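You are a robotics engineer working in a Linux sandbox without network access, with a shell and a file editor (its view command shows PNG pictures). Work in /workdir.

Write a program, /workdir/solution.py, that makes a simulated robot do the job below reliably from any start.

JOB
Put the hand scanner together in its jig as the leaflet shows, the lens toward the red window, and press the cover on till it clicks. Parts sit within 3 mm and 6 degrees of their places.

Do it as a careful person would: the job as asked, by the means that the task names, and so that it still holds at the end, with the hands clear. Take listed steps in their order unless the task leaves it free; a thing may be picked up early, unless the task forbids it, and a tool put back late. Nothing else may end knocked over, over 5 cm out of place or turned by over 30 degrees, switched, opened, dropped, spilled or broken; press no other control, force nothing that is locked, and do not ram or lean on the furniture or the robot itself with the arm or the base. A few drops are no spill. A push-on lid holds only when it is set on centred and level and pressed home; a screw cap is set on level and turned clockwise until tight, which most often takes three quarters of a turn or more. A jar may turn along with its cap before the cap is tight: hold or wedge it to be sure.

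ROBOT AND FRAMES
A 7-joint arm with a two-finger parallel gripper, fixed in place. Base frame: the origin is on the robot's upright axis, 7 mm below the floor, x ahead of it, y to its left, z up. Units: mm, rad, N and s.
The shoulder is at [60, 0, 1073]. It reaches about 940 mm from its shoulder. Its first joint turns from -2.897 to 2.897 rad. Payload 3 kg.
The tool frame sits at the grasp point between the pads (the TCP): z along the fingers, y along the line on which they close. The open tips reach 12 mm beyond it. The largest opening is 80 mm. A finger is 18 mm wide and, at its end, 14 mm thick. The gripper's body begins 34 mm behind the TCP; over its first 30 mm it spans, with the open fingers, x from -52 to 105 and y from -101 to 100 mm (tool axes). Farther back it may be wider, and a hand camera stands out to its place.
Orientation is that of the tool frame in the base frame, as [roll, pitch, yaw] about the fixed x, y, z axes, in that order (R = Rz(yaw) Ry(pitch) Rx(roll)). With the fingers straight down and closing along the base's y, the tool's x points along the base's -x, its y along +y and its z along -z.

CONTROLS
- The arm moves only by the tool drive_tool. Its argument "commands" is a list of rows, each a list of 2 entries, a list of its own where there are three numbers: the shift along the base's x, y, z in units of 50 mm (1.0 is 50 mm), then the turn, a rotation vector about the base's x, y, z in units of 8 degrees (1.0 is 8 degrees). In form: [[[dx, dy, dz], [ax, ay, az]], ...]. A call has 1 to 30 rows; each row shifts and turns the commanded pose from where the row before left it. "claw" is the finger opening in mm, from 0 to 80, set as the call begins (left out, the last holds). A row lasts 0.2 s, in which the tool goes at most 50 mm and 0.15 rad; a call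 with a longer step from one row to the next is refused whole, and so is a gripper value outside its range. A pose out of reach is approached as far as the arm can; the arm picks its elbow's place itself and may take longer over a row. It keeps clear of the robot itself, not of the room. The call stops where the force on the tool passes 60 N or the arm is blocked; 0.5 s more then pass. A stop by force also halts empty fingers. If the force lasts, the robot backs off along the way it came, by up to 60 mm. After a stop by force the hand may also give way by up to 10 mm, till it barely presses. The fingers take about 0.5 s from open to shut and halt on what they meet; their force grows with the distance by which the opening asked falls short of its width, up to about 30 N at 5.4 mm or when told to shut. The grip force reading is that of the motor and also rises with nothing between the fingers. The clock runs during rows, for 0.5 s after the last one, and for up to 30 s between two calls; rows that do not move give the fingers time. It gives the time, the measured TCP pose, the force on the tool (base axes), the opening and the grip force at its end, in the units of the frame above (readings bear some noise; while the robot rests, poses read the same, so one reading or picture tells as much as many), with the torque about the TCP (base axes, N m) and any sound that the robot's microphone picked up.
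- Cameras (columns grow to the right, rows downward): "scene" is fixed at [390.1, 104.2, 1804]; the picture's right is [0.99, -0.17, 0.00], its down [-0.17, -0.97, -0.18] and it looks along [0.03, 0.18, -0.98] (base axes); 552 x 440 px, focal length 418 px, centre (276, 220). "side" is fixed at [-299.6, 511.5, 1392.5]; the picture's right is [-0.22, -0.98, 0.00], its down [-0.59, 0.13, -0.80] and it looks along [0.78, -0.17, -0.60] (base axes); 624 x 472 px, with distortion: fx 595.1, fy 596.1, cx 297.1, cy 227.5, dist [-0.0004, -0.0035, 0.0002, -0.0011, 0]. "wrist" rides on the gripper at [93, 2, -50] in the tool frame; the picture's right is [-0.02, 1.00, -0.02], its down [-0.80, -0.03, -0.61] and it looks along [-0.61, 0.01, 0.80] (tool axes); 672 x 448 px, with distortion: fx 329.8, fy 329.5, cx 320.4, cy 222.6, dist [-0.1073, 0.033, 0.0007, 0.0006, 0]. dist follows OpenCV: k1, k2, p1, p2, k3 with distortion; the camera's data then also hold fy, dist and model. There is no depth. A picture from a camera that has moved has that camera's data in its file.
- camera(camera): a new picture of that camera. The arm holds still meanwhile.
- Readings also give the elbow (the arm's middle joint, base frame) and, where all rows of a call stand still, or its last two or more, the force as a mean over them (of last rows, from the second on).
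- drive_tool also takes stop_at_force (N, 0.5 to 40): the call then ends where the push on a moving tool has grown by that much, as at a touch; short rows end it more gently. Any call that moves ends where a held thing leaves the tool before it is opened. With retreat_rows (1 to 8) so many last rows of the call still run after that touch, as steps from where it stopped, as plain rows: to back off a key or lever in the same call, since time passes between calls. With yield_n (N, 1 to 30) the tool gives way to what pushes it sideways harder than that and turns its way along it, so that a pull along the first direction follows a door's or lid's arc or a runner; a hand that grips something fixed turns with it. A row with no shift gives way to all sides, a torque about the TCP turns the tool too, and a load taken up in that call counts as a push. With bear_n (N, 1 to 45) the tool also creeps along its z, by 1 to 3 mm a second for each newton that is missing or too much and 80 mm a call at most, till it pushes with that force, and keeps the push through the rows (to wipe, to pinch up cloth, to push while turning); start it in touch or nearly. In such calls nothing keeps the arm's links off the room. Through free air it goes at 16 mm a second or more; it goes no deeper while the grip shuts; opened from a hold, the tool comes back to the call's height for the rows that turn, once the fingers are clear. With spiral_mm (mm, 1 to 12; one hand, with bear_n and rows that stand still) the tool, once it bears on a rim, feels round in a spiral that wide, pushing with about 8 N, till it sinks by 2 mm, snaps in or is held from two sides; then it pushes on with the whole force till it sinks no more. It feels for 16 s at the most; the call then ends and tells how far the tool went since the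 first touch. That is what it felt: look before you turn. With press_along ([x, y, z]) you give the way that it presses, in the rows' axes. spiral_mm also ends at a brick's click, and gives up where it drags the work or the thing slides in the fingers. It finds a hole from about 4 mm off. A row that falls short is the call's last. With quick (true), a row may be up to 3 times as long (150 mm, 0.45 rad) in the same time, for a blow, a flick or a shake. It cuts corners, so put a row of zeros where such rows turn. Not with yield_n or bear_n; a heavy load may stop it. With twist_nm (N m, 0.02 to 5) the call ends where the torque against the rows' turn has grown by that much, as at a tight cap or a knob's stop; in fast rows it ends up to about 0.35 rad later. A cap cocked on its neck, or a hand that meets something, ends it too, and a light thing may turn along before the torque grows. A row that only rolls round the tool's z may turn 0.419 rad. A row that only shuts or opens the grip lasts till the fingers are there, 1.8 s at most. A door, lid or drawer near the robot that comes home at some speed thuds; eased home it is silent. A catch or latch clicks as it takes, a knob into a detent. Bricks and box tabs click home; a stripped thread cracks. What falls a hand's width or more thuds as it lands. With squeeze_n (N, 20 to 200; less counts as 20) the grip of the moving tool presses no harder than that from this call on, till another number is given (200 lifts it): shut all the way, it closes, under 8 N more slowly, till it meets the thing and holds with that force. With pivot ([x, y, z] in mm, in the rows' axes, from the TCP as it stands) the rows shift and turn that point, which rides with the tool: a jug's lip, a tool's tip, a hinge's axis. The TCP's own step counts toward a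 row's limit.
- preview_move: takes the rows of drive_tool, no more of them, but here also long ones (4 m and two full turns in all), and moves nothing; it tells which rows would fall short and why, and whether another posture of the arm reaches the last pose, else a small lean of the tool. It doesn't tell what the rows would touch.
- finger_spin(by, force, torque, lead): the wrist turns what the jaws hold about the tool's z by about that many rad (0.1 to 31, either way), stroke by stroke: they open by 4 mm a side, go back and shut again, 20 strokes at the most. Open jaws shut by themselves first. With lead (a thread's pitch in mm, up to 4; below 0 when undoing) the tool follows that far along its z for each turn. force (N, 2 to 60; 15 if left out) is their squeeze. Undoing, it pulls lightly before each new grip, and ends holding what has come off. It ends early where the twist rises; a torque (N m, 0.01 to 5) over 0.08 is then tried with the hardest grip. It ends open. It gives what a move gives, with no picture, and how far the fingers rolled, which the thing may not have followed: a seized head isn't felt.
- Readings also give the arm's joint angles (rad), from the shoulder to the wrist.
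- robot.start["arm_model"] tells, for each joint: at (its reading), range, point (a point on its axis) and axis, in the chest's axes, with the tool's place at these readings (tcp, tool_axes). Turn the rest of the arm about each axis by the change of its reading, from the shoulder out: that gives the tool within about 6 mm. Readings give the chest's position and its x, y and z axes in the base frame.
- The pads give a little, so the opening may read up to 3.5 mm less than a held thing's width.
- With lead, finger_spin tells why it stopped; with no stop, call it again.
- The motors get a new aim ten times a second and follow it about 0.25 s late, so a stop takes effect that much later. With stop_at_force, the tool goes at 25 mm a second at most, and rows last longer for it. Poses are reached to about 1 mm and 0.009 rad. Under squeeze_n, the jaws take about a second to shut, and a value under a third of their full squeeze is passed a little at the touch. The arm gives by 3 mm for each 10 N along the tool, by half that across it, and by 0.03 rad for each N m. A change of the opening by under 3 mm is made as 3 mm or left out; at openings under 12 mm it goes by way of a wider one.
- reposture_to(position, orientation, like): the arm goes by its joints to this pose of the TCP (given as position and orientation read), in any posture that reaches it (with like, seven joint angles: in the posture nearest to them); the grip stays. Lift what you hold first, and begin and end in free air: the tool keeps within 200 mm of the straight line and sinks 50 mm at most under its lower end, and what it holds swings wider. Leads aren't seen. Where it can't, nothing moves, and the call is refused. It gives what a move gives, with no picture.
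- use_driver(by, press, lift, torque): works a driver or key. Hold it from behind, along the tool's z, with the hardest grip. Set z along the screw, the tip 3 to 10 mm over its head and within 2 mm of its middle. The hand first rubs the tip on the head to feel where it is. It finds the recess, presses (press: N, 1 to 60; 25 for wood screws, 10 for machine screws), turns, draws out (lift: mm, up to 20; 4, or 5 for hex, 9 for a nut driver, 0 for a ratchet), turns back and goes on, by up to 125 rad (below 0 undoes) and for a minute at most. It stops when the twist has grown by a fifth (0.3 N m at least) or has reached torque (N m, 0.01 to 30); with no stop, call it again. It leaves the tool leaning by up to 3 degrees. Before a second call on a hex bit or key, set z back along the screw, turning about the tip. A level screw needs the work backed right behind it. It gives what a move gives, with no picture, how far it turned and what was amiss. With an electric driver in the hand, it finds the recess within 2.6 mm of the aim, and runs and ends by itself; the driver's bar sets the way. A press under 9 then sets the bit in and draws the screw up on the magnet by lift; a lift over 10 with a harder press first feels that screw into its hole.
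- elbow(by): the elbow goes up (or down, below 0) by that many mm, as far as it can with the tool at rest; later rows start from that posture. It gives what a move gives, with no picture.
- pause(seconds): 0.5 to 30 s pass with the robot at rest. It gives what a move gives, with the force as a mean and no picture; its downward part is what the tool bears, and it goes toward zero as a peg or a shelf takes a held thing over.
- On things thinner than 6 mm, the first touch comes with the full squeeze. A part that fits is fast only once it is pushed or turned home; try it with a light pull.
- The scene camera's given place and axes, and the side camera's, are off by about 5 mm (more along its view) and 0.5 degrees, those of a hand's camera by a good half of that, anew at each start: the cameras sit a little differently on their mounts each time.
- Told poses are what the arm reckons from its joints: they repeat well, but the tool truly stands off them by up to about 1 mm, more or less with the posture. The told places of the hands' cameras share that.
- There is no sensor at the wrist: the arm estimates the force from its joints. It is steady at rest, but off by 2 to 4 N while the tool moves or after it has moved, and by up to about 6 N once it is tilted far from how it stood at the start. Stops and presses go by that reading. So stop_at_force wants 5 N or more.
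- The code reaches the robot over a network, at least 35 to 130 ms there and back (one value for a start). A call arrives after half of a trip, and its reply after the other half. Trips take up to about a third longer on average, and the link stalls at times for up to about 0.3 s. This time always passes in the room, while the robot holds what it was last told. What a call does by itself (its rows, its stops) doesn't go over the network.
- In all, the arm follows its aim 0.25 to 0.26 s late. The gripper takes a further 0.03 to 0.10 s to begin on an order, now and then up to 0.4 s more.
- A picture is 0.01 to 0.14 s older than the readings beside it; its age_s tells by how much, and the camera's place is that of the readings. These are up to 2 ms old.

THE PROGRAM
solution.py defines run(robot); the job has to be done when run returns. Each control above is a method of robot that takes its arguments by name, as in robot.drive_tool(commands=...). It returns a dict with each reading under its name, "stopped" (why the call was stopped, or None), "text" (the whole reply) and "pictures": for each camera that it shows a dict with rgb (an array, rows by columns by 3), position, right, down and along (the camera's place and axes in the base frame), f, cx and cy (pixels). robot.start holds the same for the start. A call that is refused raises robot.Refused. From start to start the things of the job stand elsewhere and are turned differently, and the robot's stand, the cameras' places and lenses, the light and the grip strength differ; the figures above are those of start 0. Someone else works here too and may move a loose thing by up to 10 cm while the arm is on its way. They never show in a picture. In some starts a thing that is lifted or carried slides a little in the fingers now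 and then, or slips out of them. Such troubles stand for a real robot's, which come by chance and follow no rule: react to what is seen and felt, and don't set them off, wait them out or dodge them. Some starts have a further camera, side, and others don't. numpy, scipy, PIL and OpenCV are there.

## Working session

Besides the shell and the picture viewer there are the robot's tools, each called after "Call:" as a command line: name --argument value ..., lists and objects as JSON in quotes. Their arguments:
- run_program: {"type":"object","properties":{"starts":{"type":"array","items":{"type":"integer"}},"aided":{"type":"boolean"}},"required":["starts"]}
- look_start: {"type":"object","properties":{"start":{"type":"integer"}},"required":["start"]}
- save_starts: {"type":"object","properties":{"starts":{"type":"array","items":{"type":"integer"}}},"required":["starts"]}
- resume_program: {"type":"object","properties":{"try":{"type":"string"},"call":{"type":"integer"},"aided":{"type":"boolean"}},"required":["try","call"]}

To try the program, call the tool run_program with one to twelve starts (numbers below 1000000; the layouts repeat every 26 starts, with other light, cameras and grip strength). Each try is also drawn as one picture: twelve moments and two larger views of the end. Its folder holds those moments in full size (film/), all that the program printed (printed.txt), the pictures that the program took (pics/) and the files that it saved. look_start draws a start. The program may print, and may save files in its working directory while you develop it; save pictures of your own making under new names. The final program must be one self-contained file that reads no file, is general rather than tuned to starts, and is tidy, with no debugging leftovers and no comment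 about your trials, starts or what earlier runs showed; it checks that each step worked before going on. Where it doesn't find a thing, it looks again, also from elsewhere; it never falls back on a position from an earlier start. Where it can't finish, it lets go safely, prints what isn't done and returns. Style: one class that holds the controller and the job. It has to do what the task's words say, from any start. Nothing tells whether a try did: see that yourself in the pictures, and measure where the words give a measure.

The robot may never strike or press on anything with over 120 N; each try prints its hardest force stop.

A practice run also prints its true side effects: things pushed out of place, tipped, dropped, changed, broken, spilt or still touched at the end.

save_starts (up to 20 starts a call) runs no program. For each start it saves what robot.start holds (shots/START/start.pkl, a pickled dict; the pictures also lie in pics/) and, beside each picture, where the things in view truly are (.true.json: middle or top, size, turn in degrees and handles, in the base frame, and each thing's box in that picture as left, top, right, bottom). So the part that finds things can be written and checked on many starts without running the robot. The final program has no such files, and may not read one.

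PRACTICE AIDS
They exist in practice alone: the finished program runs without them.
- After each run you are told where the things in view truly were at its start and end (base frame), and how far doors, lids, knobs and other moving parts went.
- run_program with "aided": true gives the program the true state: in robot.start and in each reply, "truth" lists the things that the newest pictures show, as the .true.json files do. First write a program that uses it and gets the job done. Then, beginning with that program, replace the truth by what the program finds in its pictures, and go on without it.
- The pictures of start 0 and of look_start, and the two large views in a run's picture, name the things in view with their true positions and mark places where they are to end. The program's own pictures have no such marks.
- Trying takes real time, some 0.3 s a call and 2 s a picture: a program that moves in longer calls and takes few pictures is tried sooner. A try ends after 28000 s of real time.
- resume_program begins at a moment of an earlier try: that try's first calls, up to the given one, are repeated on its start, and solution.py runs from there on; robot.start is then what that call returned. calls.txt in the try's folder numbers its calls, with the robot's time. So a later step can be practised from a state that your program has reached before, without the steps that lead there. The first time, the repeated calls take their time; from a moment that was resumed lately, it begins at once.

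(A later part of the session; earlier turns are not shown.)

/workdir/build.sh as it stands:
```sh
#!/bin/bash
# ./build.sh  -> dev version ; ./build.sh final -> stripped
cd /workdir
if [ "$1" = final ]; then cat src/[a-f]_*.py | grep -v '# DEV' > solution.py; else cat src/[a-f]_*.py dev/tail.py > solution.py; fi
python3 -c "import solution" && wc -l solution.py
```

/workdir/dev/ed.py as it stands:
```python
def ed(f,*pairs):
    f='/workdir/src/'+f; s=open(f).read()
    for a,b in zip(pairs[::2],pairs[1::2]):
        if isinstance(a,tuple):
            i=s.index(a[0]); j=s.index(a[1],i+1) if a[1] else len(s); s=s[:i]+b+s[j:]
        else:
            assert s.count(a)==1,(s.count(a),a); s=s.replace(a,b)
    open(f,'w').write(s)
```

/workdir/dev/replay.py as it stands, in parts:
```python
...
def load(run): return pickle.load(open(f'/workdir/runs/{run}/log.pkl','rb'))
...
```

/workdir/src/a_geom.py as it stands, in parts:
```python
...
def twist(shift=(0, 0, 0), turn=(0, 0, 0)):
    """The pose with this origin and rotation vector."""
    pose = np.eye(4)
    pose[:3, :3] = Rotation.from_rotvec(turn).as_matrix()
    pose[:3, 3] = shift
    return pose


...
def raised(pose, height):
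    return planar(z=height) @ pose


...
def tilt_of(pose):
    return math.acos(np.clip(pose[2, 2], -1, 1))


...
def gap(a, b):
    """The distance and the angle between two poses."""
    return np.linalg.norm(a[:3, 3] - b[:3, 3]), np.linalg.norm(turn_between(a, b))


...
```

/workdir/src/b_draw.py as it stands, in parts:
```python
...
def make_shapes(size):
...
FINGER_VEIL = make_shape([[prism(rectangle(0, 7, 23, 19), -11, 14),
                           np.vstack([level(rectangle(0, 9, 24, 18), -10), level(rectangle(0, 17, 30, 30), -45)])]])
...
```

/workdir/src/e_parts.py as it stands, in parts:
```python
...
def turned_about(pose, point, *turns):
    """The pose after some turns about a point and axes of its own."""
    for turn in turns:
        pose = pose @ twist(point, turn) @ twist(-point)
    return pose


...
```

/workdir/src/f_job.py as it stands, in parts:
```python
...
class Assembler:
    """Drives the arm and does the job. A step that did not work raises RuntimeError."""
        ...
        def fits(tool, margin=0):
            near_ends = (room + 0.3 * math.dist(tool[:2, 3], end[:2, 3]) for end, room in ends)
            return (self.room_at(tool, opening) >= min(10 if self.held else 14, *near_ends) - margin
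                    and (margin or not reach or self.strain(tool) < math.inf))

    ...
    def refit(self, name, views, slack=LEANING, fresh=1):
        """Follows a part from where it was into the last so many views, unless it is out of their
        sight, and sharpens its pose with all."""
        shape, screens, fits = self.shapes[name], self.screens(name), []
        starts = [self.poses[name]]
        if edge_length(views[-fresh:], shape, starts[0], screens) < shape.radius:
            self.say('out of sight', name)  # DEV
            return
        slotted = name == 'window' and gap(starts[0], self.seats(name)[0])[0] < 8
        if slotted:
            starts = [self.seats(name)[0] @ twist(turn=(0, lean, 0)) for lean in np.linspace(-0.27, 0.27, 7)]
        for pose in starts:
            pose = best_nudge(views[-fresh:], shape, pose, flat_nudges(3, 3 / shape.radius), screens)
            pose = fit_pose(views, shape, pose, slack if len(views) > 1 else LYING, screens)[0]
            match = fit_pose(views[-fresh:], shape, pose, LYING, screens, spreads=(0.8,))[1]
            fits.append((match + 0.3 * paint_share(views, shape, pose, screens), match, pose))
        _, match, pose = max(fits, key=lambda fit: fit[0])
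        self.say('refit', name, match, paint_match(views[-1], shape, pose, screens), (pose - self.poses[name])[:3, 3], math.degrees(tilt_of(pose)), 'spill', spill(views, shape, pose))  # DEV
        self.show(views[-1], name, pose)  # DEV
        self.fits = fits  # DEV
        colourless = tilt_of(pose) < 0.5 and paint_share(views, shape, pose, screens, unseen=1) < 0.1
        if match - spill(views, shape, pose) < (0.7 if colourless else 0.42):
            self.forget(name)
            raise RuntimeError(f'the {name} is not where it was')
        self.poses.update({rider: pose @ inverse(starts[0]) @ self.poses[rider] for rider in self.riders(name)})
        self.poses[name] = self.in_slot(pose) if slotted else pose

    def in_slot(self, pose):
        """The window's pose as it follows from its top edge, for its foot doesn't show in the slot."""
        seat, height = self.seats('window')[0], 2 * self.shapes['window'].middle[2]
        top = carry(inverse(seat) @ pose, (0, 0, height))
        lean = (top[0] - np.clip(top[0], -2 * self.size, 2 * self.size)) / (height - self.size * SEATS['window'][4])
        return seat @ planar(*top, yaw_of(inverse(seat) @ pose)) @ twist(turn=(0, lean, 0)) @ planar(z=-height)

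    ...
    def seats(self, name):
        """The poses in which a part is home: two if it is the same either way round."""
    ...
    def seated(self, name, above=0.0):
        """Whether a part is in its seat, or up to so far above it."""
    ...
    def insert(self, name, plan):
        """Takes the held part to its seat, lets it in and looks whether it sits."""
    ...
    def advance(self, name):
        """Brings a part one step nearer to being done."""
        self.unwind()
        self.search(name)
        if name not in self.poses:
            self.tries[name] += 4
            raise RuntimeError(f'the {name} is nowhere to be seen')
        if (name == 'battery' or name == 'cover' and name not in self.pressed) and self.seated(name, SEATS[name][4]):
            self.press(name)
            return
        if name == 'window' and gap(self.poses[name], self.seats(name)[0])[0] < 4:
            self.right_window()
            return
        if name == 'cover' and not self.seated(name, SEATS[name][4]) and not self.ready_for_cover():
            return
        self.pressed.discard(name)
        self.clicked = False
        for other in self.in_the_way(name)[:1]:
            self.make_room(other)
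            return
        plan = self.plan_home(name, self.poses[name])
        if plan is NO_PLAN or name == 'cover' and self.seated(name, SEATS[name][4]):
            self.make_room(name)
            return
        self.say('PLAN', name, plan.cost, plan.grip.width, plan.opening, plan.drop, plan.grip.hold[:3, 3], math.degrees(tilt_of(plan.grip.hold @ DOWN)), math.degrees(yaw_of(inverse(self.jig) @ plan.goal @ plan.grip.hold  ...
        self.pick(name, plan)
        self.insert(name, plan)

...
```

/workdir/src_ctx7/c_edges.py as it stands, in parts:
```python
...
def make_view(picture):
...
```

```bash
cd /workdir; sed -n 320,443p src/e_parts.py; sed -n 17,93p src/b_draw.py; sed -n 173,195p src/c_edges.py
```

```text
                pose = best_nudge(views, shape, pose, stride * scatter, others, max(1, stride / 2))
            pose, match = right_way_round(views, shape, fit_pose(views, shape, pose, ASKEW, others)[0], floor, others)
            yield match + 0.3 * min(0, paint_share(views, shape, pose, others) - 0.6), pose


def fit_held(view, shape, guess, others, swung):
    """The pose and match of a part in the fingers, as found from a guess. One picture hardly tells
    its distance, so that is kept from a close guess."""
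    pad, sight = view.tool[:3, 1], unit(carry(guess, shape.middle) - view.pose[:3, 3])
    ways = [(*pad, 0, 0, 0), (0, 0, 1, 0, 0, 0), (*np.cross(pad, (guess - view.tool)[:3, 3]), *pad)]
    swings = np.linspace(-3, 3, 13) / shape.radius if swung else [0]
    nudges = lattice(np.linspace(-2, 2, 9), np.linspace(-7, 7, 29), swings) @ ways
    pose, slack = best_nudge([view], shape, guess, nudges, others), np.diag(np.square([3, 3, 3, 0.03, 0.03, 0.03]))
    if shape.name == 'board':
        turned = [turned_about(guess, shape.blocks[1].mean(0), (0, 0, yaw)) for yaw in np.linspace(-0.45, 0.45, 13)]
        pose = max([pose, *turned], key=lambda pose: fit_pose([view], shape, pose, LEANING, others)[1])
    if gap(pose, guess)[0] < 1.5:
        slack[:3, :3] -= (3 ** 2 - 0.3 ** 2) * np.outer(sight, sight)
    return fit_pose([view], shape, pose, slack, others)


def fit_edge_on(view, shape, guess, others):
    """The pose and match of the window when it is held by its faces: a red line that ends at its foot."""
    pad, eye, slack = view.tool[:3, 1], view.pose[:3, 3], np.diag(np.square([0.15, 0.15, 0.5, 0.003, 0.003, 0.003]))
    slack[:3, :3] += 2 ** 2 * np.outer(pad, pad)
    slack[3:, 3:] += 0.01 ** 2 * (np.eye(3) - np.outer(pad, pad))
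    pose = best_nudge([view], shape, guess, np.outer(np.linspace(-2, 2, 9), np.r_[pad, 0, 0, 0]), others)
    pose, heights = fit_pose([view], shape, pose, slack, others)[0], np.arange(10, -18, -0.25)
    line = carry(pose, lattice([0], [np.sign(carry(inverse(pose), eye)[1]) * shape.half[1]], heights))
    votes = read(np.float32(paint_of(view, shape.name)), project(view, line)[None])[0] - 0.5
    for screen, place in [*view.screens, *others]:
        votes[hidden_by(screen, place, eye, line)] = 0
    foot = heights[(np.cumsum(votes) - 0.5 * np.abs(heights)).argmax()]
    return fit_pose([view], shape, pose @ planar(z=foot), slack, others)


# ---------------------------------------------------------------------------- seats and grips

# Where each part sits, the shell in the jig and the others in the shell, and how far it sinks
# from where it first could touch its guides.
SEATS = {'shell': (0, 0, PLATE_TOP, 0, 16), 'module': (27.7, 63.5, 3.0, 0, 12.5), 'window': (60.0, 63.5, 3.0, 0, 11.5),
         'board': (-19.6, 62.5, 21.6, 0, 8.5), 'battery': (-38.0, -44.5, 3.0, HANDLE_YAW, 12.5),
         'trigger': (-18.4, 17.1, 11.7, HANDLE_YAW, 14.5), 'cover': (0, 0, 25.8, 0, 7)}
# The parts that have to be pressed home, and the points on their tops to press.
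PUSH_FITS = {'battery': [(0, 0, 39.5)], 'cover': [(-15, 25, 24.8), (15, 63, 24.8), (-38, -44, 26.1)]}
TIP = 12.0
SAG = 10.0
BENCH_HEIGHT = 740.0
CLUTTER = 40.0
DOWN = np.diag([-1.0, 1.0, -1.0, 1.0])
NO_PLAN = Record(cost=math.inf)


def changed(record, **fields):
    return Record(**{**vars(record), **fields})


def cheapest(plans):
    return min([NO_PLAN, *plans], key=lambda plan: plan.cost)


def grip_faces(name):
    """Pairs of faces to grip: their middle, the turn that puts y across them, their distance, half
    their extent in x and z, the places along x to try, and how much a grip there is disliked."""
    across, flat, along_handle = (0, 0, PI / 2), (PI / 2, 0, 0), (0, 0, PI / 2 + HANDLE_YAW)
    casing = [((-25.4, 6.2, 12.9), along_handle, 46, (12, 12.4), [0, -12, -23, -30, -45, -70], 0),
              ((22, 63.5, 12.9), (0, 0, 0), 58, (12, 12.4), [3, 10, 36], 1)]
    knob = [((0, -2.2, 9.7), (0, 0, yaw), 14.6, (7, 7.4), [0], 0) for yaw in np.arange(4) * PI / 4]
    return {'shell': casing, 'cover': casing,
            'module': [((2.8, 0, 27), across, 41.6, (10, 11.4), [0, -3, 3], 0),
                       ((0, 0, 19.5), (0, 0, 0), 27.3, (18, 19), [0, -7, 7], 0),
                       ((0, 0, 19.5), flat, 38.5, (18, 13.6), [0], 1)],
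            'window': [((0, 0, 20.4), across, 3, (20.3, 20.3), [0, -8, 8], 0),
                       ((0, 0, 20.4), (0, 0, 0), 40.5, (1.5, 20.3), [0], 2),
                       ((0, 0, 20.4), flat, 40.5, (1.5, 20.3), [0], 2)],
            'board': [*knob,
                      ((0, 0, 1.4), (0, 0, 0), 36.7, (18, 0.9), [0], 3),
                      ((0, 0, 1.4), across, 39.1, (18, 0.9), [0], 3)],
            'battery': [((0, 0, 20), across, 20.3, (35, 19.5), [0, -5, 5, -14, 14], 0),
                        ((0, 0, 20), (0, 0, 0), 70.4, (10, 19.5), [0], 2),
                        ((0, 0, 20), flat, 39, (10, 35), [0], 2)],
            'trigger': [((17, -6.8, 13.7), (0, 0, 0), 22.6, (12, 13.1), [0, 3], 0),
                        ((12, -5.6, 13.7), (0, 0, 0), 25.2, (17, 13.1), [0, 6], 8),
                        ((10.9, 1.4, 13.7), (0, 0, PI / 2 + 0.127), 36, (7, 13.1), [-2], 2),
                        ((15, -6, 13.7), flat, 26.2, (14, 11), [0], 1)]}[name]


def make_grips(name, size):
    """Every way to hold a part: the tool's pose in the part's axes, the width, and a cost."""
    grips, pad = [], lattice(np.arange(-8.5, 9), [0], np.arange(-7.5, TIP))
    for middle, turn, width, half, places, cost in grip_faces(name):
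        half, holds = size * np.array(half), []
        for pitch, place in itertools.product(np.arange(36) * PI / 18, size * np.array(places)):
            edge = 1 / max(abs(math.sin(pitch)) / half[0], abs(math.cos(pitch)) / half[1])
            slant = twist((place, 0, 0), (0, pitch, 0)) @ DOWN
            for bite in range(6, 21, 1 if width < 5 else 2):
                hold = slant @ planar(z=bite - edge - TIP)
                spots = carry(hold, pad)[:, [0, 2]] - (0 if name in SMALL else place, 0)
                share = (np.abs(spots) < np.maximum(half, 5)).all(1).mean()
                if share > 0.15:
                    holds.append((hold, abs(hold[0, 3]) / 15 + 0.45 / share ** 2, False))
            if name == 'window' and width > 5 and abs(slant[0, 2]) > 0.5:
                corner = carry(slant, (9 * np.sign(round(slant[0, 0] * slant[0, 2], 3)), 0, TIP))
                holds += [(nudged(slant, (depth * np.sign(slant[0, 2]), 0, along) - corner), 6 - depth / 2, True)
                          for depth, along in itertools.product((-1, 0), (-11, 0, 11))]
        for (hold, extra, shallow), way in itertools.product(holds, (0, PI)):
            hold = twist(size * np.array(middle), turn) @ hold @ planar(yaw=way)
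            grips.append(Record(approach=hold, hold=hold, span=size * width, width=size * width,
                                cost=cost + extra, shallow=shallow, rough=False))
    return grips


def rough_grips(shape, grips, pose):
    """The grips, approached askew and off centre with the fingers wider open, which then push a part
    that lies in this pose into line."""
    rough = []
    for grip in (grip for grip in grips if tilt_of(pose @ grip.hold @ DOWN) < 1):
        for skew, shift in lattice(np.linspace(-0.75, 0.75, 7), np.linspace(-1, 1, 5)):
            approach = inverse(pose) @ nudged(pose @ grip.hold, turn=(0, 0, skew))
            approach = approach @ planar(y=shift * (35 - grip.width / 2))
            span = min(76, 2 * np.abs(carry(inverse(approach), shape.corners)[:, 1]).max())
            cost = grip.cost + 6 * abs(skew) + 3 * abs(shift)
            rough.append(changed(grip, approach=approach, span=span, cost=cost, rough=True))
    return rough
def jig_drawing():
    section = [(0, PLATE_TOP), (9.6, PLATE_TOP), (9.6, 23.7), (3.2, 23.7), (0, 18.8)]
    posts = [[carry(planar(x, y, 0, math.radians(facing)),
                    [(out, end * length / 2, z) for out, z in section for end in (-1, 1)])]
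             for x, y, length, facing in POSTS]
    screws = [level(circle(x, y, 4.5, 12), PLATE_TOP + 0.3) for x, y in ((-74.7, 100.7), (71.6, -2.4), (71.4, -95.1))]
    return [[prism(rectangle(-0.4, 0.2, 169.3, 216.4), 0.8, PLATE_TOP)], *posts], screws


def shell_drawing():
    rim = np.insert(OUTLINE, [1, 1, 10], [(68.5, 47.3), (68.5, 79.7), (-5.45, -9.17)], 0)
    heights = np.full(len(rim), 25.8)
    heights[[1, 12]] = 13.1, 10.9
    body = walls(rim, 3.3, 1.0, heights, draft=1.1)
    body += [prism(inset(OUTLINE, 3.8)[piece], 1.0, 3.0)
             for piece in ([0, 1, 2, 3, 4, 11], [4, 5, 10, 11], [5, 6, 7, 8, 9, 10])]
    body += walls(rectangle(27.7, 63.5, 44.8, 36.1), 2.1, 3.0, 15.3)
    body += walls(rectangle(60.0, 63.5, 10.4, 47.8), 1.8, 3.0, 14.3)
    body += walls(rectangle(-38.0, -44.5, 27.5, 78.1, HANDLE_YAW), 1.7, 3.0, 15.3)
    for x, y, radius, top, pin, tip in ((-32.5, 74.3, 4.4, 21.6, 1.4, 30.0), (-6.7, 74.3, 4.4, 21.6, 1.4, 30.0),
                                        (-18.4, 17.1, 5.4, 11.7, 2.0, 25.4)):
        body += [prism(circle(x, y, radius, 12), 3.0, top), prism(circle(x, y, pin, 8), top, tip)]
    body.append(prism(circle(-19.6, 50.6, 4.4, 12), 3.0, 21.6))
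    tabs = [[prism(rectangle(x, y, length, 2.9, math.radians(facing)), 16.9, 32.2)]
            for x, y, length, facing in ((-17.5, 87.75, 17.4, 0), (47.2, 87.75, 13.4, 0), (47.2, 39.3, 13.4, 0),
                                         (-51.4, 62.5, 15.8, 90), (-60.0, -59.1, 18.5, 76.3),
                                         (-25.1, -67.7, 15.4, 76.0))]
    return [body, *tabs], []


def cover_drawing():
    body = [np.vstack([level(OUTLINE[piece], 1.0), level(inset(OUTLINE, 1.2)[piece], 24.8)])
            for piece in ([0, 1, 2, 3, 4, 11], [4, 5, 10, 11], [5, 6, 7, 8, 9, 10])]
    ribs = [carry(planar(-28.7, -7.0, 0, HANDLE_YAW), level(rectangle(0, -8.6 * i, 28.1, 3.6), 26.1))
            for i in range(9)]
    return [body], [level(rectangle(19.5, 65.0, 47.7, 13.2), 24.9), *ribs]


def module_drawing():
    lens = prism(circle(0, 25.1, 9.5), 17.95, 23.6)[:, [2, 0, 1]]
    arrow = [(-11.4, -2.5), (1.5, -2.5), (1.5, -8.2), (12.5, 0), (1.5, 8.2), (1.5, 2.5), (-11.4, 2.5)]
    return ([[prism(rectangle(0, 0, 35.9, 27.3), 0.6, 38.4)], [lens]],
            [level(rectangle(0, 0, 29.9, 21.3), 39.2), level(arrow, 39.2)])


def board_drawing():
    chips = [(0, 12.9, 11.2, 6.9), (-13.4, -9.6, 7.9, 11.1), (13.0, -1.7, 4.7, 9.8), (14.1, -12.9, 6.7, 6.7)]
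    return ([[prism(rectangle(0, 0, 39.1, 36.7), 0.5, 2.2)], [prism(circle(0, -2.2, 7.3), 2.2, 17.1)]],
            [level(circle(x, 11.8, 2.7, 10), 2.2) for x in (-12.9, 12.9)]
            + [level(rectangle(*chip), 3.3) for chip in chips] + [level(circle(0, -2.2, 1.4, 8), 17.2)])


def trigger_drawing():
    blade = [(0.9, 4.4), (28.6, 4.4), (31.4, -18.2), (8.5, -18.2)]
    return [[prism(circle(0, 0, 7.0), 0.6, 26.8), prism(blade, 0.6, 26.8)]], [level(circle(0, 0, 2.5, 10), 26.8)]


def tray_drawing():
    return [[prism(rectangle(0, 0, 132, 51), 0.5, 4.2)], walls(rectangle(-38.5, 0, 50, 11.5), 2.2, 4.2, 14.5),
            [prism(rectangle(40, -4.5, 29, 19), 4.2, 13)]], []


def make_shapes(size):
    drawings = {'jig': jig_drawing(), 'tray': tray_drawing(), 'shell': shell_drawing(), 'cover': cover_drawing(),
                'module': module_drawing(), 'board': board_drawing(), 'trigger': trigger_drawing(),
                'battery': ([[rounded_box((20.3, 70.4, 39.0), 3.4) + [0, 0, 0.5]]], []),
                'window': ([[prism(rectangle(0, 0, 3.0, 40.5), 0.2, 40.7)]], [])}
    spacings = {**dict.fromkeys(SMALL, 1.5), 'window': 0.8}
    shapes = {name: make_shape([[size * block for block in body] for body in bodies],
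                               [size * line for line in prints], spacings.get(name, 2.2))
              for name, (bodies, prints) in drawings.items()}
    for name, shape in shapes.items():
        shape.name, shape.painted = name, shape.blocks
    shapes['module'].painted = [size * drawings['module'][1][0]]
    shapes['board'].painted = shapes['board'].blocks[:1]
    return shapes

def fit_pose(views, shape, pose, slack, others=(), prior=None, spreads=(2.5, 1.8, 1.2, 1.0, 0.8)):
    """Draws the pose onto the nearest edges. slack tells how far it is likely to be from the
    prior, along and about the base's axes. Gives the pose and the share of edges that match."""
    prior = pose if prior is None else prior
    stiffness = np.diag(1 / np.square(slack)) if np.ndim(slack) == 1 else np.linalg.inv(slack)
    match = 0.0
    for spread in spreads:
        normal = stiffness.copy()
        drive = stiffness @ np.r_[prior[:3, 3] - pose[:3, 3], turn_between(pose, prior)]
        hits, total = 0.0, 8.0
        for edges in edges_in(views, shape, pose, others):
            offset, strength = nearest_edges(edges, spread)
            trust = edges.weight * strength / (1 + (offset / spread) ** 2) ** 2
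            rows = twist_rows(edges, pose[:3, 3])
            normal += (rows.T * trust) @ rows
            drive += rows.T @ (trust * offset)
            hits += (edges.weight * strength * np.exp(-0.5 * offset ** 2)).sum()
            total += edges.weight.sum()
        step = np.linalg.solve(normal, drive)
        pose, match = nudged(pose, step[:3], step[3:]), hits / total
    return pose, match
```

```bash
cd /workdir; for s in 74 81 86; do echo "== $s"; d=runs/042_start$s; grep -n "PLAN\|held\|aimed\|lowered\|pushed\|sits\|TROUBLE\|pinched\|grip" $d/say.txt | sed -n 1,200p | awk -v s=$s '{print}' | awk '/PLAN window/{f=1} /PLAN battery/{f=0} f' | cut -c1-150 | head -48; done
```

```text
== 74
53:98 PLAN window 5.31 3.00 21.00 9.99 [0.0 0.0 44.7] 0.00 89.97
63:111 grip 2.20 3.00 47.80 [-0.1 -0.1 1.5]
64:113 held window 0.73 1 [-0.0 -0.8 3.7] [-1.3 0.0 -0.3]
65:116 held window 0.81 1 [0.1 -0.6 0.2] [0.9 0.0 0.2]
67:119 held window 0.86 1 [0.0 -0.1 0.2] [0.3 -0.0 -0.1]
69:121 aimed [0.1 0.4 6.3] [-0.1 -0.2 0.0]
70:123 lowered [0.5 0.3 1.5] False [-0.3 -0.4 1.8]
71:124 held window 0.86 1 [-0.0 0.0 -0.4] [-0.0 0.0 -0.1]
73:132 sits window [[0.3 2.2 0.6]] 0.69 True [true [0.3 1.9 -4.0] 0.3 16]
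79:142 grip 11.90 14.59 48.60 [-1.4 -0.3 2.7]
80:144 held board 0.76 1 [-0.2 1.1 -0.2] [-0.1 -0.9 -0.1]
81:148 held board 0.72 1 [0.1 0.2 -0.1] [-1.3 -0.1 -1.3]
82:150 aimed [0.3 0.1 5.4] [0.1 -0.1 0.0]
83:151 lowered [0.6 1.0 0.3] True [-1.1 -1.0 3.7]
91:165 PLAN board 2.08 14.59 32.59 0 [0.0 -2.2 17.1] 0.00 89.90
99:175 grip 13.40 14.59 47.90 [1.1 0.2 1.2]
100:177 held board 0.69 1 [-0.4 -0.2 -0.1] [0.6 -1.2 0.5]
101:180 held board 0.64 1 [-0.1 -0.0 0.0] [0.3 -0.1 0.1]
103:183 held board 0.65 1 [-0.0 0.1 0.0] [-0.1 -0.0 -0.1]
105:184 aimed [-0.0 0.4 10.9] [0.2 0.1 0.3]
106:185 lowered [0.3 0.9 0.1] True [-0.6 -1.3 1.4]
107:186 held board 0.73 1 [-0.1 0.3 -0.1] [-1.3 -0.6 -1.5]
109:194 sits board [[0.1 -0.3 -0.5]] 0.75 True [true [0.1 -0.1 -0.5] 0.2 0]
== 81
55:102 PLAN window 5.11 2.79 20.79 9.18 [0.0 0.0 41.8] 0.00 89.62
62:115 grip 1.80 2.79 61.10 [0.4 0.9 -0.5]
63:117 held window 0.91 1 [-0.1 -1.0 -0.3] [-0.1 0.0 0.0]
64:120 held window 0.80 1 [0.1 0.1 -0.7] [0.1 -0.0 -0.5]
66:123 held window 0.85 1 [0.0 0.1 0.4] [-0.0 0.0 -0.5]
68:127 aimed [-2.6 -2.3 4.5] [-0.0 -0.2 -0.5]
69:128 lowered [-2.8 -2.6 1.3] False [0.1 0.6 1.2]
70:129 held window 0.88 1 [-0.0 -0.3 -0.3] [0.4 0.0 -0.2]
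72:137 sits window [[-0.9 2.2 0.6]] 3.41 True [true [1.1 0.6 -4.1] 176.2 16]
73:137 PLAN board 11.11 13.56 31.56 0 [-0.0 -5.9 19.6] 20.00 -90.24
78:147 grip 11.50 13.56 61.20 [-0.7 1.2 -0.9]
79:149 held board 0.71 1 [-0.2 0.4 0.0] [0.0 -0.5 -0.4]
80:153 held board 0.71 1 [-0.1 0.0 0.1] [-0.0 0.3 -0.1]
82:156 held board 0.74 1 [-0.0 -0.0 0.1] [0.1 0.4 0.1]
84:158 aimed [0.2 -0.3 10.4] [0.3 -0.0 0.3]
85:159 lowered [0.3 0.1 -0.1] True [-0.8 -0.2 -0.6]
86:160 held board 0.74 1 [-0.2 -0.0 0.0] [-0.1 0.0 0.3]
88:169 sits board [[-0.1 0.7 -0.0]] 0.26 True [true [0.8 -0.2 -0.6] 0.2 0]
194:351 PLAN window 9.15 2.79 20.79 9.18 [0.0 15.7 41.6] 20.00 89.82
205:364 grip 1.80 2.79 60.90 [0.5 1.5 0.4]
206:366 held window 0.85 1 [0.3 -0.4 0.7] [-1.0 -0.0 0.1]
207:369 held window 0.82 1 [-0.2 -0.2 -0.6] [0.2 -0.0 0.6]
209:372 held window 0.84 1 [0.0 0.1 0.0] [-0.4 0.0 -0.4]
211:375 aimed [0.0 -0.6 5.0] [0.1 0.2 0.4]
212:376 lowered [-0.1 -0.6 0.8] False [0.3 -0.4 -1.5]
213:377 held window 0.77 1 [-0.0 -0.1 -0.0] [0.2 -0.0 -0.0]
215:385 sits window [[0.1 0.8 -0.3]] 0.54 True [true [0.9 0.0 -1.0] -179.9 0]
216:385 PLAN trigger 4.28 20.99 38.99 0 [18.6 -6.3 28.9] 0.00 165.98
227:395 grip 20.50 20.99 60.90 [-0.7 1.0 -0.6]
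228:397 held trigger 0.77 1 [0.4 0.7 -0.8] [-0.2 -0.0 1.5]
229:400 held trigger 0.78 1 [0.0 -0.1 -0.0] [0.3 -0.1 0.4]
231:403 held trigger 0.74 1 [0.1 -0.1 0.1] [0.2 0.2 0.0]
233:407 aimed [-0.3 -0.6 18.4] [-0.2 0.2 0.2]
234:408 lowered [-0.4 -0.0 13.0] True [-0.3 0.7 -1.3]
235:409 held trigger 0.75 1 [-0.0 0.0 -0.0] [0.1 -0.1 0.1]
236:413 aimed [0.7 0.2 16.7] [0.0 -0.0 0.1]
237:414 lowered [0.2 -0.1 0.6] True [-1.1 1.5 1.2]
238:415 held trigger 0.74 1 [-0.1 0.0 -0.1] [0.1 -0.2 -0.1]
240:423 sits trigger [[0.4 -0.0 -0.4]] 2.41 True [true [0.7 -0.8 0.3] -0.5 4]
247:429 PLAN cover 1.98 42.72 60.72 0 [-28.7 -15.0 15.5] 0.00 75.98
257:439 grip 42.60 42.72 60.90 [-0.9 -2.2 3.1]
258:441 held cover 0.85 1 [-0.3 -0.4 -0.5] [0.2 -0.2 0.0]
259:444 held cover 0.84 1 [-0.1 0.0 0.0] [-0.0 -0.0 -0.0]
261:447 held cover 0.83 1 [-0.1 -0.0 -0.0] [0.0 -0.0 -0.0]
263:449 aimed [0.1 0.3 9.1] [-0.1 -0.1 0.3]
264:450 lowered [-0.1 0.6 2.2] True [-0.2 1.0 0.2]
265:451 pushed [-0.2 0.8 2.4] [0.4 1.0 0.3]
266:452 held cover 0.83 1 [0.0 0.0 -0.0] [0.0 -0.0 -0.0]
== 86
64:129 PLAN window 5.83 2.64 20.64 8.62 [0.0 0.0 40.8] 0.00 89.91
72:142 grip 2.20 2.64 21.50 [1.0 1.1 -0.3]
73:144 held window 0.87 1 [-0.0 2.5 -0.4] [-0.6 0.1 -1.6]
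74:147 held window 0.75 1 [0.0 -0.1 0.1] [0.5 0.0 -0.3]
76:150 held window 0.81 1 [0.0 -0.6 0.2] [0.6 0.0 1.6]
78:151 aimed [0.0 0.7 5.0] [0.0 -0.2 0.1]
79:152 lowered [-0.1 0.7 -0.3] False [3.7 1.1 -0.4]
80:153 held window 0.86 1 [-0.0 -0.2 -0.3] [0.1 0.0 0.6]
82:161 sits window [[0.3 -0.2 -0.6]] 0.39 True [true [-0.4 0.1 -1.0] 0.1 0]
83:161 PLAN board 4.63 12.85 30.85 0 [0.0 -1.9 17.0] 0.00 90.10
89:171 grip 11.90 12.85 22.10 [1.9 1.1 -2.8]
90:173 held board 0.58 14 [-0.0 0.6 0.1] [1.7 -0.6 3.2]
91:176 held board 0.62 1 [-0.0 -0.6 0.0] [1.3 0.4 2.8]
93:179 held board 0.58 1 [0.1 0.1 -0.0] [-0.2 0.7 -0.6]
95:181 aimed [0.2 0.5 10.4] [0.1 -0.1 0.3]
96:182 lowered [0.5 1.1 8.1] True [1.7 -0.5 -0.7]
97:183 held board 0.61 14 [1.4 0.1 -0.7] [0.9 1.0 -0.3]
98:185 aimed [-0.4 0.1 10.2] [0.2 -0.2 0.2]
99:186 lowered [-0.5 0.2 9.1] True [2.4 -0.1 -1.6]
100:187 held board 0.65 1 [-0.1 -0.0 -0.1] [0.4 -0.6 0.1]
101:190 aimed [-0.2 0.5 9.8] [0.0 -0.6 -0.1]
102:191 lowered [-0.2 -0.4 9.0] True [2.4 0.0 -1.4]
103:192 held board 0.65 1 [-0.1 -0.0 -0.0] [0.3 -0.3 0.1]
104:195 aimed [0.1 -0.5 10.5] [0.2 -0.3 -0.2]
105:196 lowered [-0.6 -0.3 9.2] True [2.3 0.6 0.1]
106:197 held board 0.67 1 [-0.1 0.0 -0.0] [0.0 -0.4 -0.0]
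107:198 aimed [-0.0 -0.5 10.2] [0.2 -0.2 0.3]
108:199 lowered [0.1 -0.6 9.0] True [1.5 0.7 0.4]
109:200 held board 0.68 1 [-0.1 -0.0 -0.0] [0.0 -0.3 -0.0]
110:204 aimed [0.3 0.7 10.4] [0.0 -0.2 0.3]
111:205 lowered [0.2 0.9 9.3] True [2.0 0.5 1.4]
112:206 held board 0.68 1 [-0.1 0.4 0.1] [-1.3 -0.1 -1.9]
113:210 aimed [-0.5 0.1 9.8] [0.1 -0.3 0.3]
114:211 lowered [-0.6 0.6 9.0] True [2.0 -0.2 -0.9]
115:212 held board 0.62 1 [-0.1 0.4 0.1] [-1.2 -0.1 -2.0]
116:212 TROUBLE the board does not go in
123:229 PLAN board 4.63 12.85 30.85 0 [0.0 -1.9 17.0] 0.00 90.05
131:239 grip 12.10 12.85 22.10 [1.1 0.6 0.2]
132:241 held board 0.57 14 [0.1 -0.7 0.2] [0.6 1.4 3.5]
133:244 held board 0.66 1 [0.1 0.0 0.0] [0.7 -0.5 -0.6]
135:247 held board 0.57 1 [-0.0 -0.2 -0.0] [-0.4 0.3 0.3]
137:248 aimed [0.1 0.3 10.4] [-0.2 -0.1 -0.3]
138:249 lowered [0.3 -0.2 6.6] True [2.0 0.3 -0.3]
139:250 held board 0.68 1 [-0.1 0.2 -0.0] [0.9 -1.4 -0.8]
140:251 aimed [0.1 0.1 10.4] [-0.1 -0.2 -0.1]
141:252 lowered [-0.2 0.1 0.4] True [2.5 1.2 0.7]
142:253 held board 0.72 1 [-0.2 0.0 -0.2] [-0.0 -1.2 -0.2]
144:261 sits board [[-0.2 -0.2 0.1]] 2.45 True [true [-0.4 -0.1 -0.0] -0.2 0]
```

```bash
cd /workdir; export OMP_NUM_THREADS=1 OPENBLAS_NUM_THREADS=1; cat dev/t7.py; awk '$0 ~ / 11[0-9]\.| 12[0-9]\./' runs/042_start81/calls.txt | head -30; sed -n 63,73p runs/042_start81/say.txt | cut -c1-170
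```

```text
from replay import *
L=load(sys.argv[1]); J=inverse(L['jig'])
for n in range(int(sys.argv[3]),int(sys.argv[4])+1):
    c=L['calls'][n-1]; o=c[2]
    if c[0]=='drive_tool': print(n,*[(len(v),np.sum(v,0)[0]*50) if k=='commands' else (k,v) for k,v in c[1].items()],o['position'],o['contact_force'],o.get('grip_width'),[(carry(J,x['centre']).round(1).tolist(),x['yaw'],x['tilt']) for x in o['truth'] if sys.argv[2] in x['name']],(o['stopped'] or '')[:40])
53 111.4 s drive_tool
54 111.4 s camera
55 111.6 s preview_move
56 113.5 s drive_tool
57 113.6 s camera
58 114.8 s drive_tool
59 115.8 s drive_tool
60 116.8 s drive_tool
61 117.7 s drive_tool
62 121.1 s drive_tool
63 124.4 s drive_tool
64 124.5 s camera
65 125.8 s drive_tool
66 128.1 s drive_tool
67 128.2 s preview_move
117 held window 0.91 1 [-0.1 -1.0 -0.3] [-0.1 0.0 0.0]
120 held window 0.80 1 [0.1 0.1 -0.7] [0.1 -0.0 -0.5]
120 refit shell 0.67 0.96 [0.2 -0.2 -0.1] 0.12 spill 0.00
123 held window 0.85 1 [0.0 0.1 0.4] [-0.0 0.0 -0.5]
123 refit shell 0.60 0.94 [-0.0 0.2 -0.1] 0.11 spill 0.00
127 aimed [-2.6 -2.3 4.5] [-0.0 -0.2 -0.5]
128 lowered [-2.8 -2.6 1.3] False [0.1 0.6 1.2]
129 held window 0.88 1 [-0.0 -0.3 -0.3] [0.4 0.0 -0.2]
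137 refit window 0.45 0.84 [4.6 2.2 -0.1] 0.16 spill 0.00
137 sits window [[-0.9 2.2 0.6]] 3.41 True [true [1.1 0.6 -4.1] 176.2 16]
137 PLAN board 11.11 13.56 31.56 0 [-0.0 -5.9 19.6] 20.00 -90.24
```

```bash
cd /workdir/dev; export OMP_NUM_THREADS=1 OPENBLAS_NUM_THREADS=1; python3 t7.py 042_start81 window 53 66 2>&1 | cut -c1-260;  echo; grep -n "camera" ../runs/042_start74/calls.txt | awk '$2>108 && $2<126'
```

```text
53 (15, array([-41.3,  47.9, -20. ])) ('stop_at_force', 15) [501.4, 490.4, 808.7] [-0.2, 1.7, -1.7] 41.4 [([285.7, -71.2, 23.5], 50.0, 0)] 
56 (4, array([ -0. ,  -0.2, -18.1])) ('stop_at_force', 15) [501.0, 490.8, 790.3] [1.2, 0.7, -1.3] 41.4 [([285.7, -71.2, 23.5], 50.0, 0)] 
58 (3, array([ 2. , -2.3, -6.7])) [502.6, 487.9, 783.6] [-0.2, 0.7, -1.2] 41.4 [([285.7, -71.2, 23.5], 50.0, 0)] 
59 (2, array([1., 1., 0.])) [504.0, 488.9, 783.8] [0.6, 0.1, -0.9] 41.4 [([285.7, -71.2, 23.5], 50.0, 0)] 
60 (2, array([-1.,  0.,  0.])) [502.8, 489.6, 783.8] [0.4, 0.6, -1.3] 41.4 [([285.7, -71.2, 23.5], 50.0, 0)] 
61 (2, array([ 0., -1.,  0.])) [502.9, 488.6, 783.7] [0.7, 0.5, -1.2] 41.4 [([285.7, -71.2, 23.5], 50.0, 0)] 
62 (25, array([  0. ,   0. , -24.1])) ('stop_at_force', 6) [502.9, 488.5, 772.6] [-1.1, 0.2, 0.0] 41.4 [([285.7, -71.2, 23.5], 50.0, 0)] stopped in row 14: the force on the tool
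63 (18, array([  0.,   0., -18.])) ('stop_at_force', 16) [503.0, 488.5, 766.5] [-0.4, 1.1, -0.4] 41.4 [([285.7, -71.2, 23.5], 50.0, 0)] stopped in row 14: the force on the tool
65 (3, array([0., 0., 0.])) ('claw', 47.71729182811223) [503.1, 488.3, 766.3] [0.0, 1.3, -0.1] 47.4 [([285.7, -71.2, 23.5], 50.0, 0)] 
66 (9, array([-0.1,  0.1, 30. ])) [502.8, 488.4, 796.0] [0.0, 0.6, -1.2] 47.4 [([285.7, -71.2, 23.5], 50.0, 0)] 

59:59 112.2 s camera
64:64 118.1 s camera
67:67 122.5 s camera
```

```bash
cd /workdir/dev; export OMP_NUM_THREADS=1 OPENBLAS_NUM_THREADS=1; python3 t7.py 042_start81 window 117 132 2>&1 | cut -c1-230;  echo; python3 t7.py 042_start74 window 108 127 2>&1 | cut -c1-230
```

```text
119 (28, array([-66.7, 255.8,  33.3])) ('stop_at_force', 15) [595.8, 464.3, 831.0] [-0.4, 1.6, -0.5] 1.8 [([57.5, 56.6, 68.5], 133.0, 1)] 
122 (4, array([  0.3,  -0.2, -19. ])) ('stop_at_force', 15) [596.1, 464.4, 813.7] [-0.9, -0.5, 1.5] 1.8 [([58.2, 57.3, 50.5], 132.0, 1)] 
124 (3, array([ 0. ,  0.2, -5.8])) [596.9, 464.5, 813.4] [-3.8, -1.9, 11.1] 1.8 [([58.2, 57.3, 50.5], 132.0, 1)] 
125 (2, array([-2.,  2.,  0.])) [596.3, 465.7, 813.4] [-1.4, -4.6, 11.9] 1.8 [([57.5, 58.0, 50.5], 132.0, 2)] 
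126 (2, array([-2.,  1.,  0.])) [595.5, 466.4, 813.3] [1.4, -4.1, 12.3] 1.8 [([56.8, 58.7, 50.5], 132.0, 2)] 
127 (2, array([-1.,  0.,  0.])) [591.6, 467.1, 806.2] [-0.8, 0.8, -0.2] 1.8 [([52.6, 55.8, 43.5], 132.0, 1)] 
128 (5, array([ 0. ,  0. , -4.5])) ('stop_at_force', 6) [591.2, 467.0, 803.0] [0.1, 0.6, 1.2] 1.8 [([52.6, 55.8, 40.5], 132.0, 1)] 
130 (3, array([0., 0., 0.])) ('claw', 12.0) [591.0, 467.0, 802.0] [0.1, 0.1, -0.3] 12.0 [([54.7, 59.3, 34.5], 134.0, 16)] 
131 (7, array([-0.1,  0.1, 21. ])) [591.0, 467.2, 822.5] [-0.6, -0.4, -0.9] 12.0 [([54.7, 59.3, 34.5], 134.0, 16)] 

108 (3, array([  0.3,   0.4, -20. ])) ('claw', 20.997786366551004) [696.6, 228.7, 814.0] [0.2, -0.4, 1.4] 21.0 [([285.6, -41.5, 25.0], 52.0, 0)] 
109 (8, array([ -0.3,  -0.4, -30. ])) ('stop_at_force', 6) [695.5, 228.6, 784.2] [0.1, -0.2, 1.4] 21.0 [([285.6, -41.5, 25.0], 52.0, 0)] 
111 (3, array([0., 0., 0.])) ('claw', 0.0) [695.5, 228.6, 784.2] [-0.1, -0.1, 1.5] 2.2 [([284.9, -40.7, 25.0], 52.0, 3)] 
112 (7, array([ 0.,  0., 21.])) [695.7, 228.2, 805.2] [0.2, -1.6, 0.8] 2.2 [([285.7, -40.1, 46.0], 52.0, 2)] 
115 (30, array([-106.4,  221.7,   29.4])) ('stop_at_force', 15) [589.1, 450.1, 835.0] [-0.1, 0.0, 2.1] 2.2 [([61.3, 60.9, 75.0], -40.0, 1)] 
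118 (4, array([  0.8,  -0.2, -17.4])) ('stop_at_force', 15) [589.7, 449.3, 817.8] [0.7, -0.4, 0.8] 2.2 [([62.1, 61.5, 58.0], -40.0, 0)] 
120 (3, array([ 0.2, -0.2, -5.7])) [589.3, 449.5, 812.1] [0.5, 0.5, 1.8] 2.2 [([62.1, 61.5, 53.0], -40.0, 0)] 
121 (2, array([-1., -1.,  0.])) [588.6, 449.2, 812.1] [0.5, 0.1, 1.8] 2.2 [([61.3, 60.9, 53.0], -40.0, 0)] 
122 (7, array([ 0. ,  0. , -6.3])) ('stop_at_force', 6) [588.5, 448.8, 806.0] [-0.4, -0.1, 2.2] 2.2 [([61.3, 60.9, 46.0], -40.0, 0)] 
123 (1, array([0. , 0. , 1.9])) [588.8, 448.9, 807.3] [-0.3, -0.4, 1.8] 2.2 [([62.0, 60.1, 48.0], -40.0, 0)] 
125 (3, array([0., 0., 0.])) ('claw', 12.0) [589.2, 448.5, 807.5] [-0.5, -0.2, 1.6] 12.2 [([61.6, 63.7, 37.0], -40.0, 16)] 
126 (6, array([ 0.2, -0.1, 15. ])) [589.1, 448.6, 822.4] [0.2, -0.1, 2.1] 12.2 [([61.6, 63.7, 37.0], -40.0, 16)] 
```

```bash
cd /workdir/dev; cat mkwin.py; cat wev.py; cat replay.py; ls -la win.pkl; sed -n '/^def flat_nudges/,/^def short_of/p' ../src/e_parts.py; grep -n "LEANING\s*=\|^LYING\|ASKEW" ../src/e_parts.py | head -4
```

```text
# collects the two-view checks of the window in its slot
from replay import *
import glob,re
out=[]
for f in sorted(glob.glob('/workdir/runs/*/log.pkl')):
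    r=f.split('/')[-2]
    if r[:3] not in('027','028','030','039','042'): continue
    L=load(r); say=open(f'/workdir/runs/{r}/say.txt').read(); C=cams(L); T={}; TT={}; patch(L['fixtures']); cnt=0
    for n,c in enumerate(L['calls'],1):
        for t in c[2].get('truth') or (): T[NAMES.get(t['name'])]=t
        TT[n]=dict(T)
    for m in re.finditer(r'^(\d+) refit window (\S+) (\S+).*\n\d+ (sits window|refit board|TROUBLE the window is not|out of sight board)',say,re.M):
        n=int(m[1]); poses={}
        for k,name,P,_ in L['shown']:
            if k<n or k==n and name in('shell','module'): poses[name]=P
        seat=poses['shell']@planar(*L['size']*np.array(SEATS['window'][:3]))
        if gap(seat,poses['window'])[0]>16: continue
        cnt+=1
        if cnt>5: break
        poses['window']=seat; views=[view_at(L,k) for k in C[C.index(n)-1:C.index(n)+1]]
        for v in views: v.pic=L['calls'][v.n-1][2]['pictures']['wrist']
        t=TT[n]['window']; err=(carry(inverse(seat),t['centre'])-(0,0,20.4*L['size']))
        out.append(dict(run=r,n=n,match=float(m[2]),paint=m[3],tilt=t['tilt'],err=err,poses=poses,views=[dict(pic=v.pic,pose=v.pose,tool=v.tool,screens=[p for _,p in v.screens]) for v in views],**{k:L[k] for k in('jig','size','white','bench')},fixtures={k:L['fixtures'][k][1] for k in('jig',)},start={k:v for k,v in L['start'].items() if k!='pictures'}))
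pickle.dump(out,open('win.pkl','wb')); print(len(out))
good=[o for o in out if o['tilt']<6 and np.linalg.norm(o['err'])<4]
print('good',np.percentile([o['match'] for o in good],[0,2,5,10,25,50]).round(2).tolist())
print([(o['run'][9:],o['n'],o['match'],o['paint'],o['tilt']) for o in out if not(o['tilt']<6 and np.linalg.norm(o['err'])<4)])
import sys,pickle,os; sys.path.insert(0,'/workdir')
import solution
from solution import *
np.set_printoptions(precision=1,suppress=True,linewidth=150)
class End(BaseException): pass
class Tape:
    Refused=type('Refused',(Exception,),{})
    def __init__(s,L,last): s.L=L; s.start=L['start']; s.i=0; s.last=min(last,len(L['calls']))
    def __getattr__(s,name):
        def call(**k):
            if s.i>=s.last: raise End
            if name=='camera':
                while s.L['calls'][s.i][0]!='camera': s.i+=1
            elif s.L['calls'][s.i][0]=='camera': return [c for c in s.L['calls'][:s.i] if c[0]!='camera'][-1][2]
            s.i+=1; return s.L['calls'][s.i-1][2]
        return call
def replay(run,last,verbose=False,only=None):
    L=pickle.load(open(f'/workdir/runs/{run}/log.pkl','rb')); os.chdir('/tmp')
    spy=Spy(Tape(L,last)); a=DevAssembler(spy); a.shown=[]
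    if verbose: spy.out=sys.stdout
    if only: only(a)
    try: a.work()
    except End: pass
    os.chdir('/workdir'); return a,L
def true_leaflet(L):
    t=[t for c in L['calls'][:9] for t in c[2]['truth'] if 'leaflet' in t['name']][0]
    w,d,h=t['size']; return planar(*t['centre'],math.radians(t['yaw']))@planar(0,-d/2,-h/2),w,d,h
def load(run): return pickle.load(open(f'/workdir/runs/{run}/log.pkl','rb'))
def view_at(L,n):
    o=L['calls'][n-1][2]; v=make_view(o['pictures']['wrist']); v.rgb=o['pictures']['wrist']['rgb']; v.n=n
    d=[c for c in L['calls'][:n] if c[0]!='camera'][-1][2]; S=L['start']
    v.axes=joint_axes(S['arm_model'],twist(S['chest position']),d['joint angles']); v.pose=camera_pose(v,L['errors'])
    br=inverse(twist(S['position'],Rotation.from_euler('xyz',S['orientation']).as_rotvec()))@make_view(S['pictures']['wrist']).told
    v.tool=arm_error(v.axes,L['errors'])@v.told@inverse(br); v.screens=Assembler.fingers(v.tool,d['grip_width'],FINGER_VEIL)
    v.tones=cv2.cvtColor(np.float32(v.image/L['white']),cv2.COLOR_RGB2HSV); v.open=np.ones(v.image.shape[:2],bool)
    v.truth={NAMES.get(t['name'],t['name']):t for t in o.get('truth') or ()}
    return v
def cams(L): return [n for n,c in enumerate(L['calls'],1) if c[0]=='camera']
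def patch(F):
    for S,_ in F.values(): vars(S).setdefault('name',''); S.centre=np.r_[S.middle,1]
def state(run,n):
    """An assembler with the poses as they were shown before call n."""
    L=load(run); os.chdir('/tmp'); a=DevAssembler(Spy(Tape(L,0))); os.chdir('/workdir'); a.shown=[]
    a.jig,a.size,a.errors,a.white=L['jig'],L['size'],L['errors'],L['white']; a.shapes=make_shapes(a.size)
    a.fixtures=L.get('fixtures') or {'jig':(a.shapes['jig'],a.jig)}; a.bench=L.get('bench')
    patch(a.fixtures)
    for m,name,pose,_ in L['shown']:
        if m<n: a.poses[name]=pose
    for c in L['calls'][:n]: a.robot.see(c[2])
    return a,L
-rw-r--r-- 1 agent agent 233686219 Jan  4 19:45 win.pkl
def flat_nudges(reach, turn):
    """Level shifts and turns up to these sizes."""
    shifts = np.linspace(-reach, reach, 13)
    return lattice(shifts, shifts, [0], [0], [0], np.linspace(-turn, turn, 9))


def turned_about(pose, point, *turns):
    """The pose after some turns about a point and axes of its own."""
    for turn in turns:
        pose = pose @ twist(point, turn) @ twist(-point)
    return pose


def toppled_from(shape, pose, last):
    """The window's pose, turned in its plane such that its foot is down, or else nearest to where it was."""
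    return min((turned_about(pose, shape.middle, (i * PI / 2, 0, 0)) for i in range(4)),
               key=lambda pose: 100 * tilt_of(pose) + gap(pose, last)[0] - 60 * abs(pose[:3, 1] @ last[:3, 1]))


def short_of(shape, rest, start):
92:LYING, LEANING = [2, 2, 0.3, 0.004, 0.004, 0.1], [2, 2, 1.5, 0.015, 0.015, 0.1]
93:SITTING, ASKEW = [2, 2, 1, 0.001, 0.001, 0.02], [3, 3, 3, 0.1, 0.1, 0.1]
321:            pose, match = right_way_round(views, shape, fit_pose(views, shape, pose, ASKEW, others)[0], floor, others)cat: wev.py: No such file or directory
```

```bash
cd /workdir; export OMP_NUM_THREADS=1 OPENBLAS_NUM_THREADS=1; cp -r src src_ctx8; python3 - <<'E'
import sys; sys.path.insert(0,'dev')
from ed import ed
ed('f_job.py',
"""        slotted = name == 'window' and gap(starts[0], self.seats(name)[0])[0] < 8
        if slotted:
            starts = [self.seats(name)[0] @ twist(turn=(0, lean, 0)) for lean in np.linspace(-0.27, 0.27, 7)]
""",
"""        slotted, seat = self.slotted(name, starts[0]), self.seats(name)[0]
        if slotted:
            starts = [seat @ twist(turn=(0, lean, 0)) for lean in np.linspace(-0.27, 0.27, 7)]
            starts += [raised(turned_about(seat, shape.middle, (cocked, 0, 0)), 4) for cocked in (-0.28, 0.28)]
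""",
"(0.7 if colourless else 0.42):","(0.7 if colourless else 0.62 if slotted else 0.42):",
"""self.in_slot(pose) if slotted else pose

""","""self.in_slot(pose) if slotted and self.slotted(name, pose) else pose

    def slotted(self, name, pose, within=8):
        \"\"\"Whether this is the window, with its foot level and in the slot.\"\"\"
        return name == 'window' and gap(pose, self.seats(name)[0])[0] < within and abs(pose[2, 1]) < 0.14

""",
"        if name == 'window' and gap(self.poses[name], self.seats(name)[0])[0] < 4:\n","        if self.slotted(name, self.poses[name], 4):\n")
E
./build.sh; cat > dev/wev.py <<'E'
from replay import *
W=pickle.load(open('/workdir/dev/win.pkl','rb')); os.chdir('/tmp')
res=[]
for o in W[int(sys.argv[1])::int(sys.argv[2])]:
    a=Assembler.__new__(Assembler); a.say=lambda *x:None; a.show=lambda *x:None
    a.jig,a.size,a.white,a.bench=o['jig'],o['size'],o['white'],o['bench']; a.shapes=make_shapes(a.size); a.fixtures={'jig':(a.shapes['jig'],o['fixtures']['jig'])}
    a.poses=dict(o['poses']); a.lost={}; a.held=None; views=[]
    for d in o['views']:
        v=make_view(d['pic']); v.pose,v.tool=d['pose'],d['tool']; v.screens=[(FINGER_VEIL,p) for p in d['screens']]
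        v.tones=cv2.cvtColor(np.float32(v.image/a.white),cv2.COLOR_RGB2HSV); v.open=np.ones(v.image.shape[:2],bool); views.append(v)
    try: a.refit('window',views,fresh=2); r='seated' if a.seated('window') else 'right' if a.slotted('window',a.poses['window'],4) else 'loose'
    except RuntimeError: r='gone'
    i=int(np.argmax([f[0] for f in a.fits])); f=a.fits[i]
    good=o['tilt']<6 and np.linalg.norm(o['err'])<4
    if not good or r!='seated' or f[1]<0.72: print(o['run'],o['n'],'true tilt',o['tilt'],o['err'],'->',r,i,round(f[1],2),'tilt',round(math.degrees(tilt_of(f[2]))),'others',round(max(g[1] for g in a.fits[:7]),2),round(max(g[1] for g in a.fits[7:]),2))
    if good: res.append(max(g[1] for g in a.fits[7:]))
print(len(res),np.percentile(res,[50,90,100]).round(2).tolist())
E
cd dev; (python3 wev.py 0 2 > /tmp/w0.txt 2>&1 &) ; python3 wev.py 1 2 > /tmp/w1.txt 2>&1; sleep 5; cat /tmp/w0.txt /tmp/w1.txt
```

```text
2072 solution.py
027_start49 228 true tilt 9 [1.8 0.8 0.3] -> right 5 0.82 tilt 10 others 0.82 0.54
030_start60 127 true tilt 9 [-1.5  0.2  0.5] -> right 1 0.82 tilt 9 others 0.82 0.55
039_start78 135 true tilt 90 [ 46.4  13.3 -25.6] -> gone 8 0.5 tilt 15 others 0.47 0.5
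039_start78 165 true tilt 90 [ 46.4  13.3 -25.6] -> gone 0 0.52 tilt 16 others 0.52 0.45
039_start78 195 true tilt 90 [ 46.4  13.3 -25.6] -> gone 0 0.5 tilt 16 others 0.5 0.45
042_start74 285 true tilt 16 [1.3 0.8 5. ] -> loose 7 0.82 tilt 16 others 0.58 0.82
042_start74 314 true tilt 90 [ 23.5  -5.2 -13. ] -> gone 4 0.5 tilt 4 others 0.52 0.51
042_start81 137 true tilt 16 [-1.2  1.   4.7] -> loose 7 0.81 tilt 16 others 0.45 0.81
042_start81 325 true tilt 35 [-0.7  1.5  7.8] -> gone 7 0.58 tilt 16 others 0.5 0.58
042_start87 597 true tilt 90 [-0.6 -0.5  0.5] -> seated 3 0.74 tilt 0 others 0.74 0.53
55 [0.57, 0.61, 0.64]
028_start52 117 true tilt 9 [ 2.6 -0.7 -0.7] -> right 5 0.81 tilt 9 others 0.81 0.52
028_start59 292 true tilt 9 [ 2.1  1.1 -0.1] -> right 4 0.84 tilt 8 others 0.84 0.58
039_start78 149 true tilt 90 [ 46.4  13.3 -25.6] -> gone 0 0.55 tilt 16 others 0.55 0.43
039_start78 180 true tilt 90 [ 46.4  13.3 -25.6] -> gone 0 0.56 tilt 16 others 0.56 0.43
042_start74 132 true tilt 16 [1.3 0.6 4.7] -> loose 7 0.81 tilt 16 others 0.49 0.81
042_start74 299 true tilt 90 [ 23.5  -5.2 -13. ] -> gone 8 0.49 tilt 15 others 0.47 0.49
042_start74 327 true tilt 90 [ 23.5  -5.2 -13. ] -> gone 8 0.5 tilt 16 others 0.48 0.5
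042_start81 259 true tilt 16 [-1.1  0.6  4.9] -> loose 7 0.84 tilt 16 others 0.59 0.84
042_start81 341 true tilt 35 [-1.4  0.8  7.8] -> gone 4 0.41 tilt 5 others 0.42 0.39
042_start87 307 true tilt 90 [-0.3 -0.1  0.1] -> seated 3 0.76 tilt 1 others 0.76 0.51
54 [0.55, 0.59, 0.61]
```

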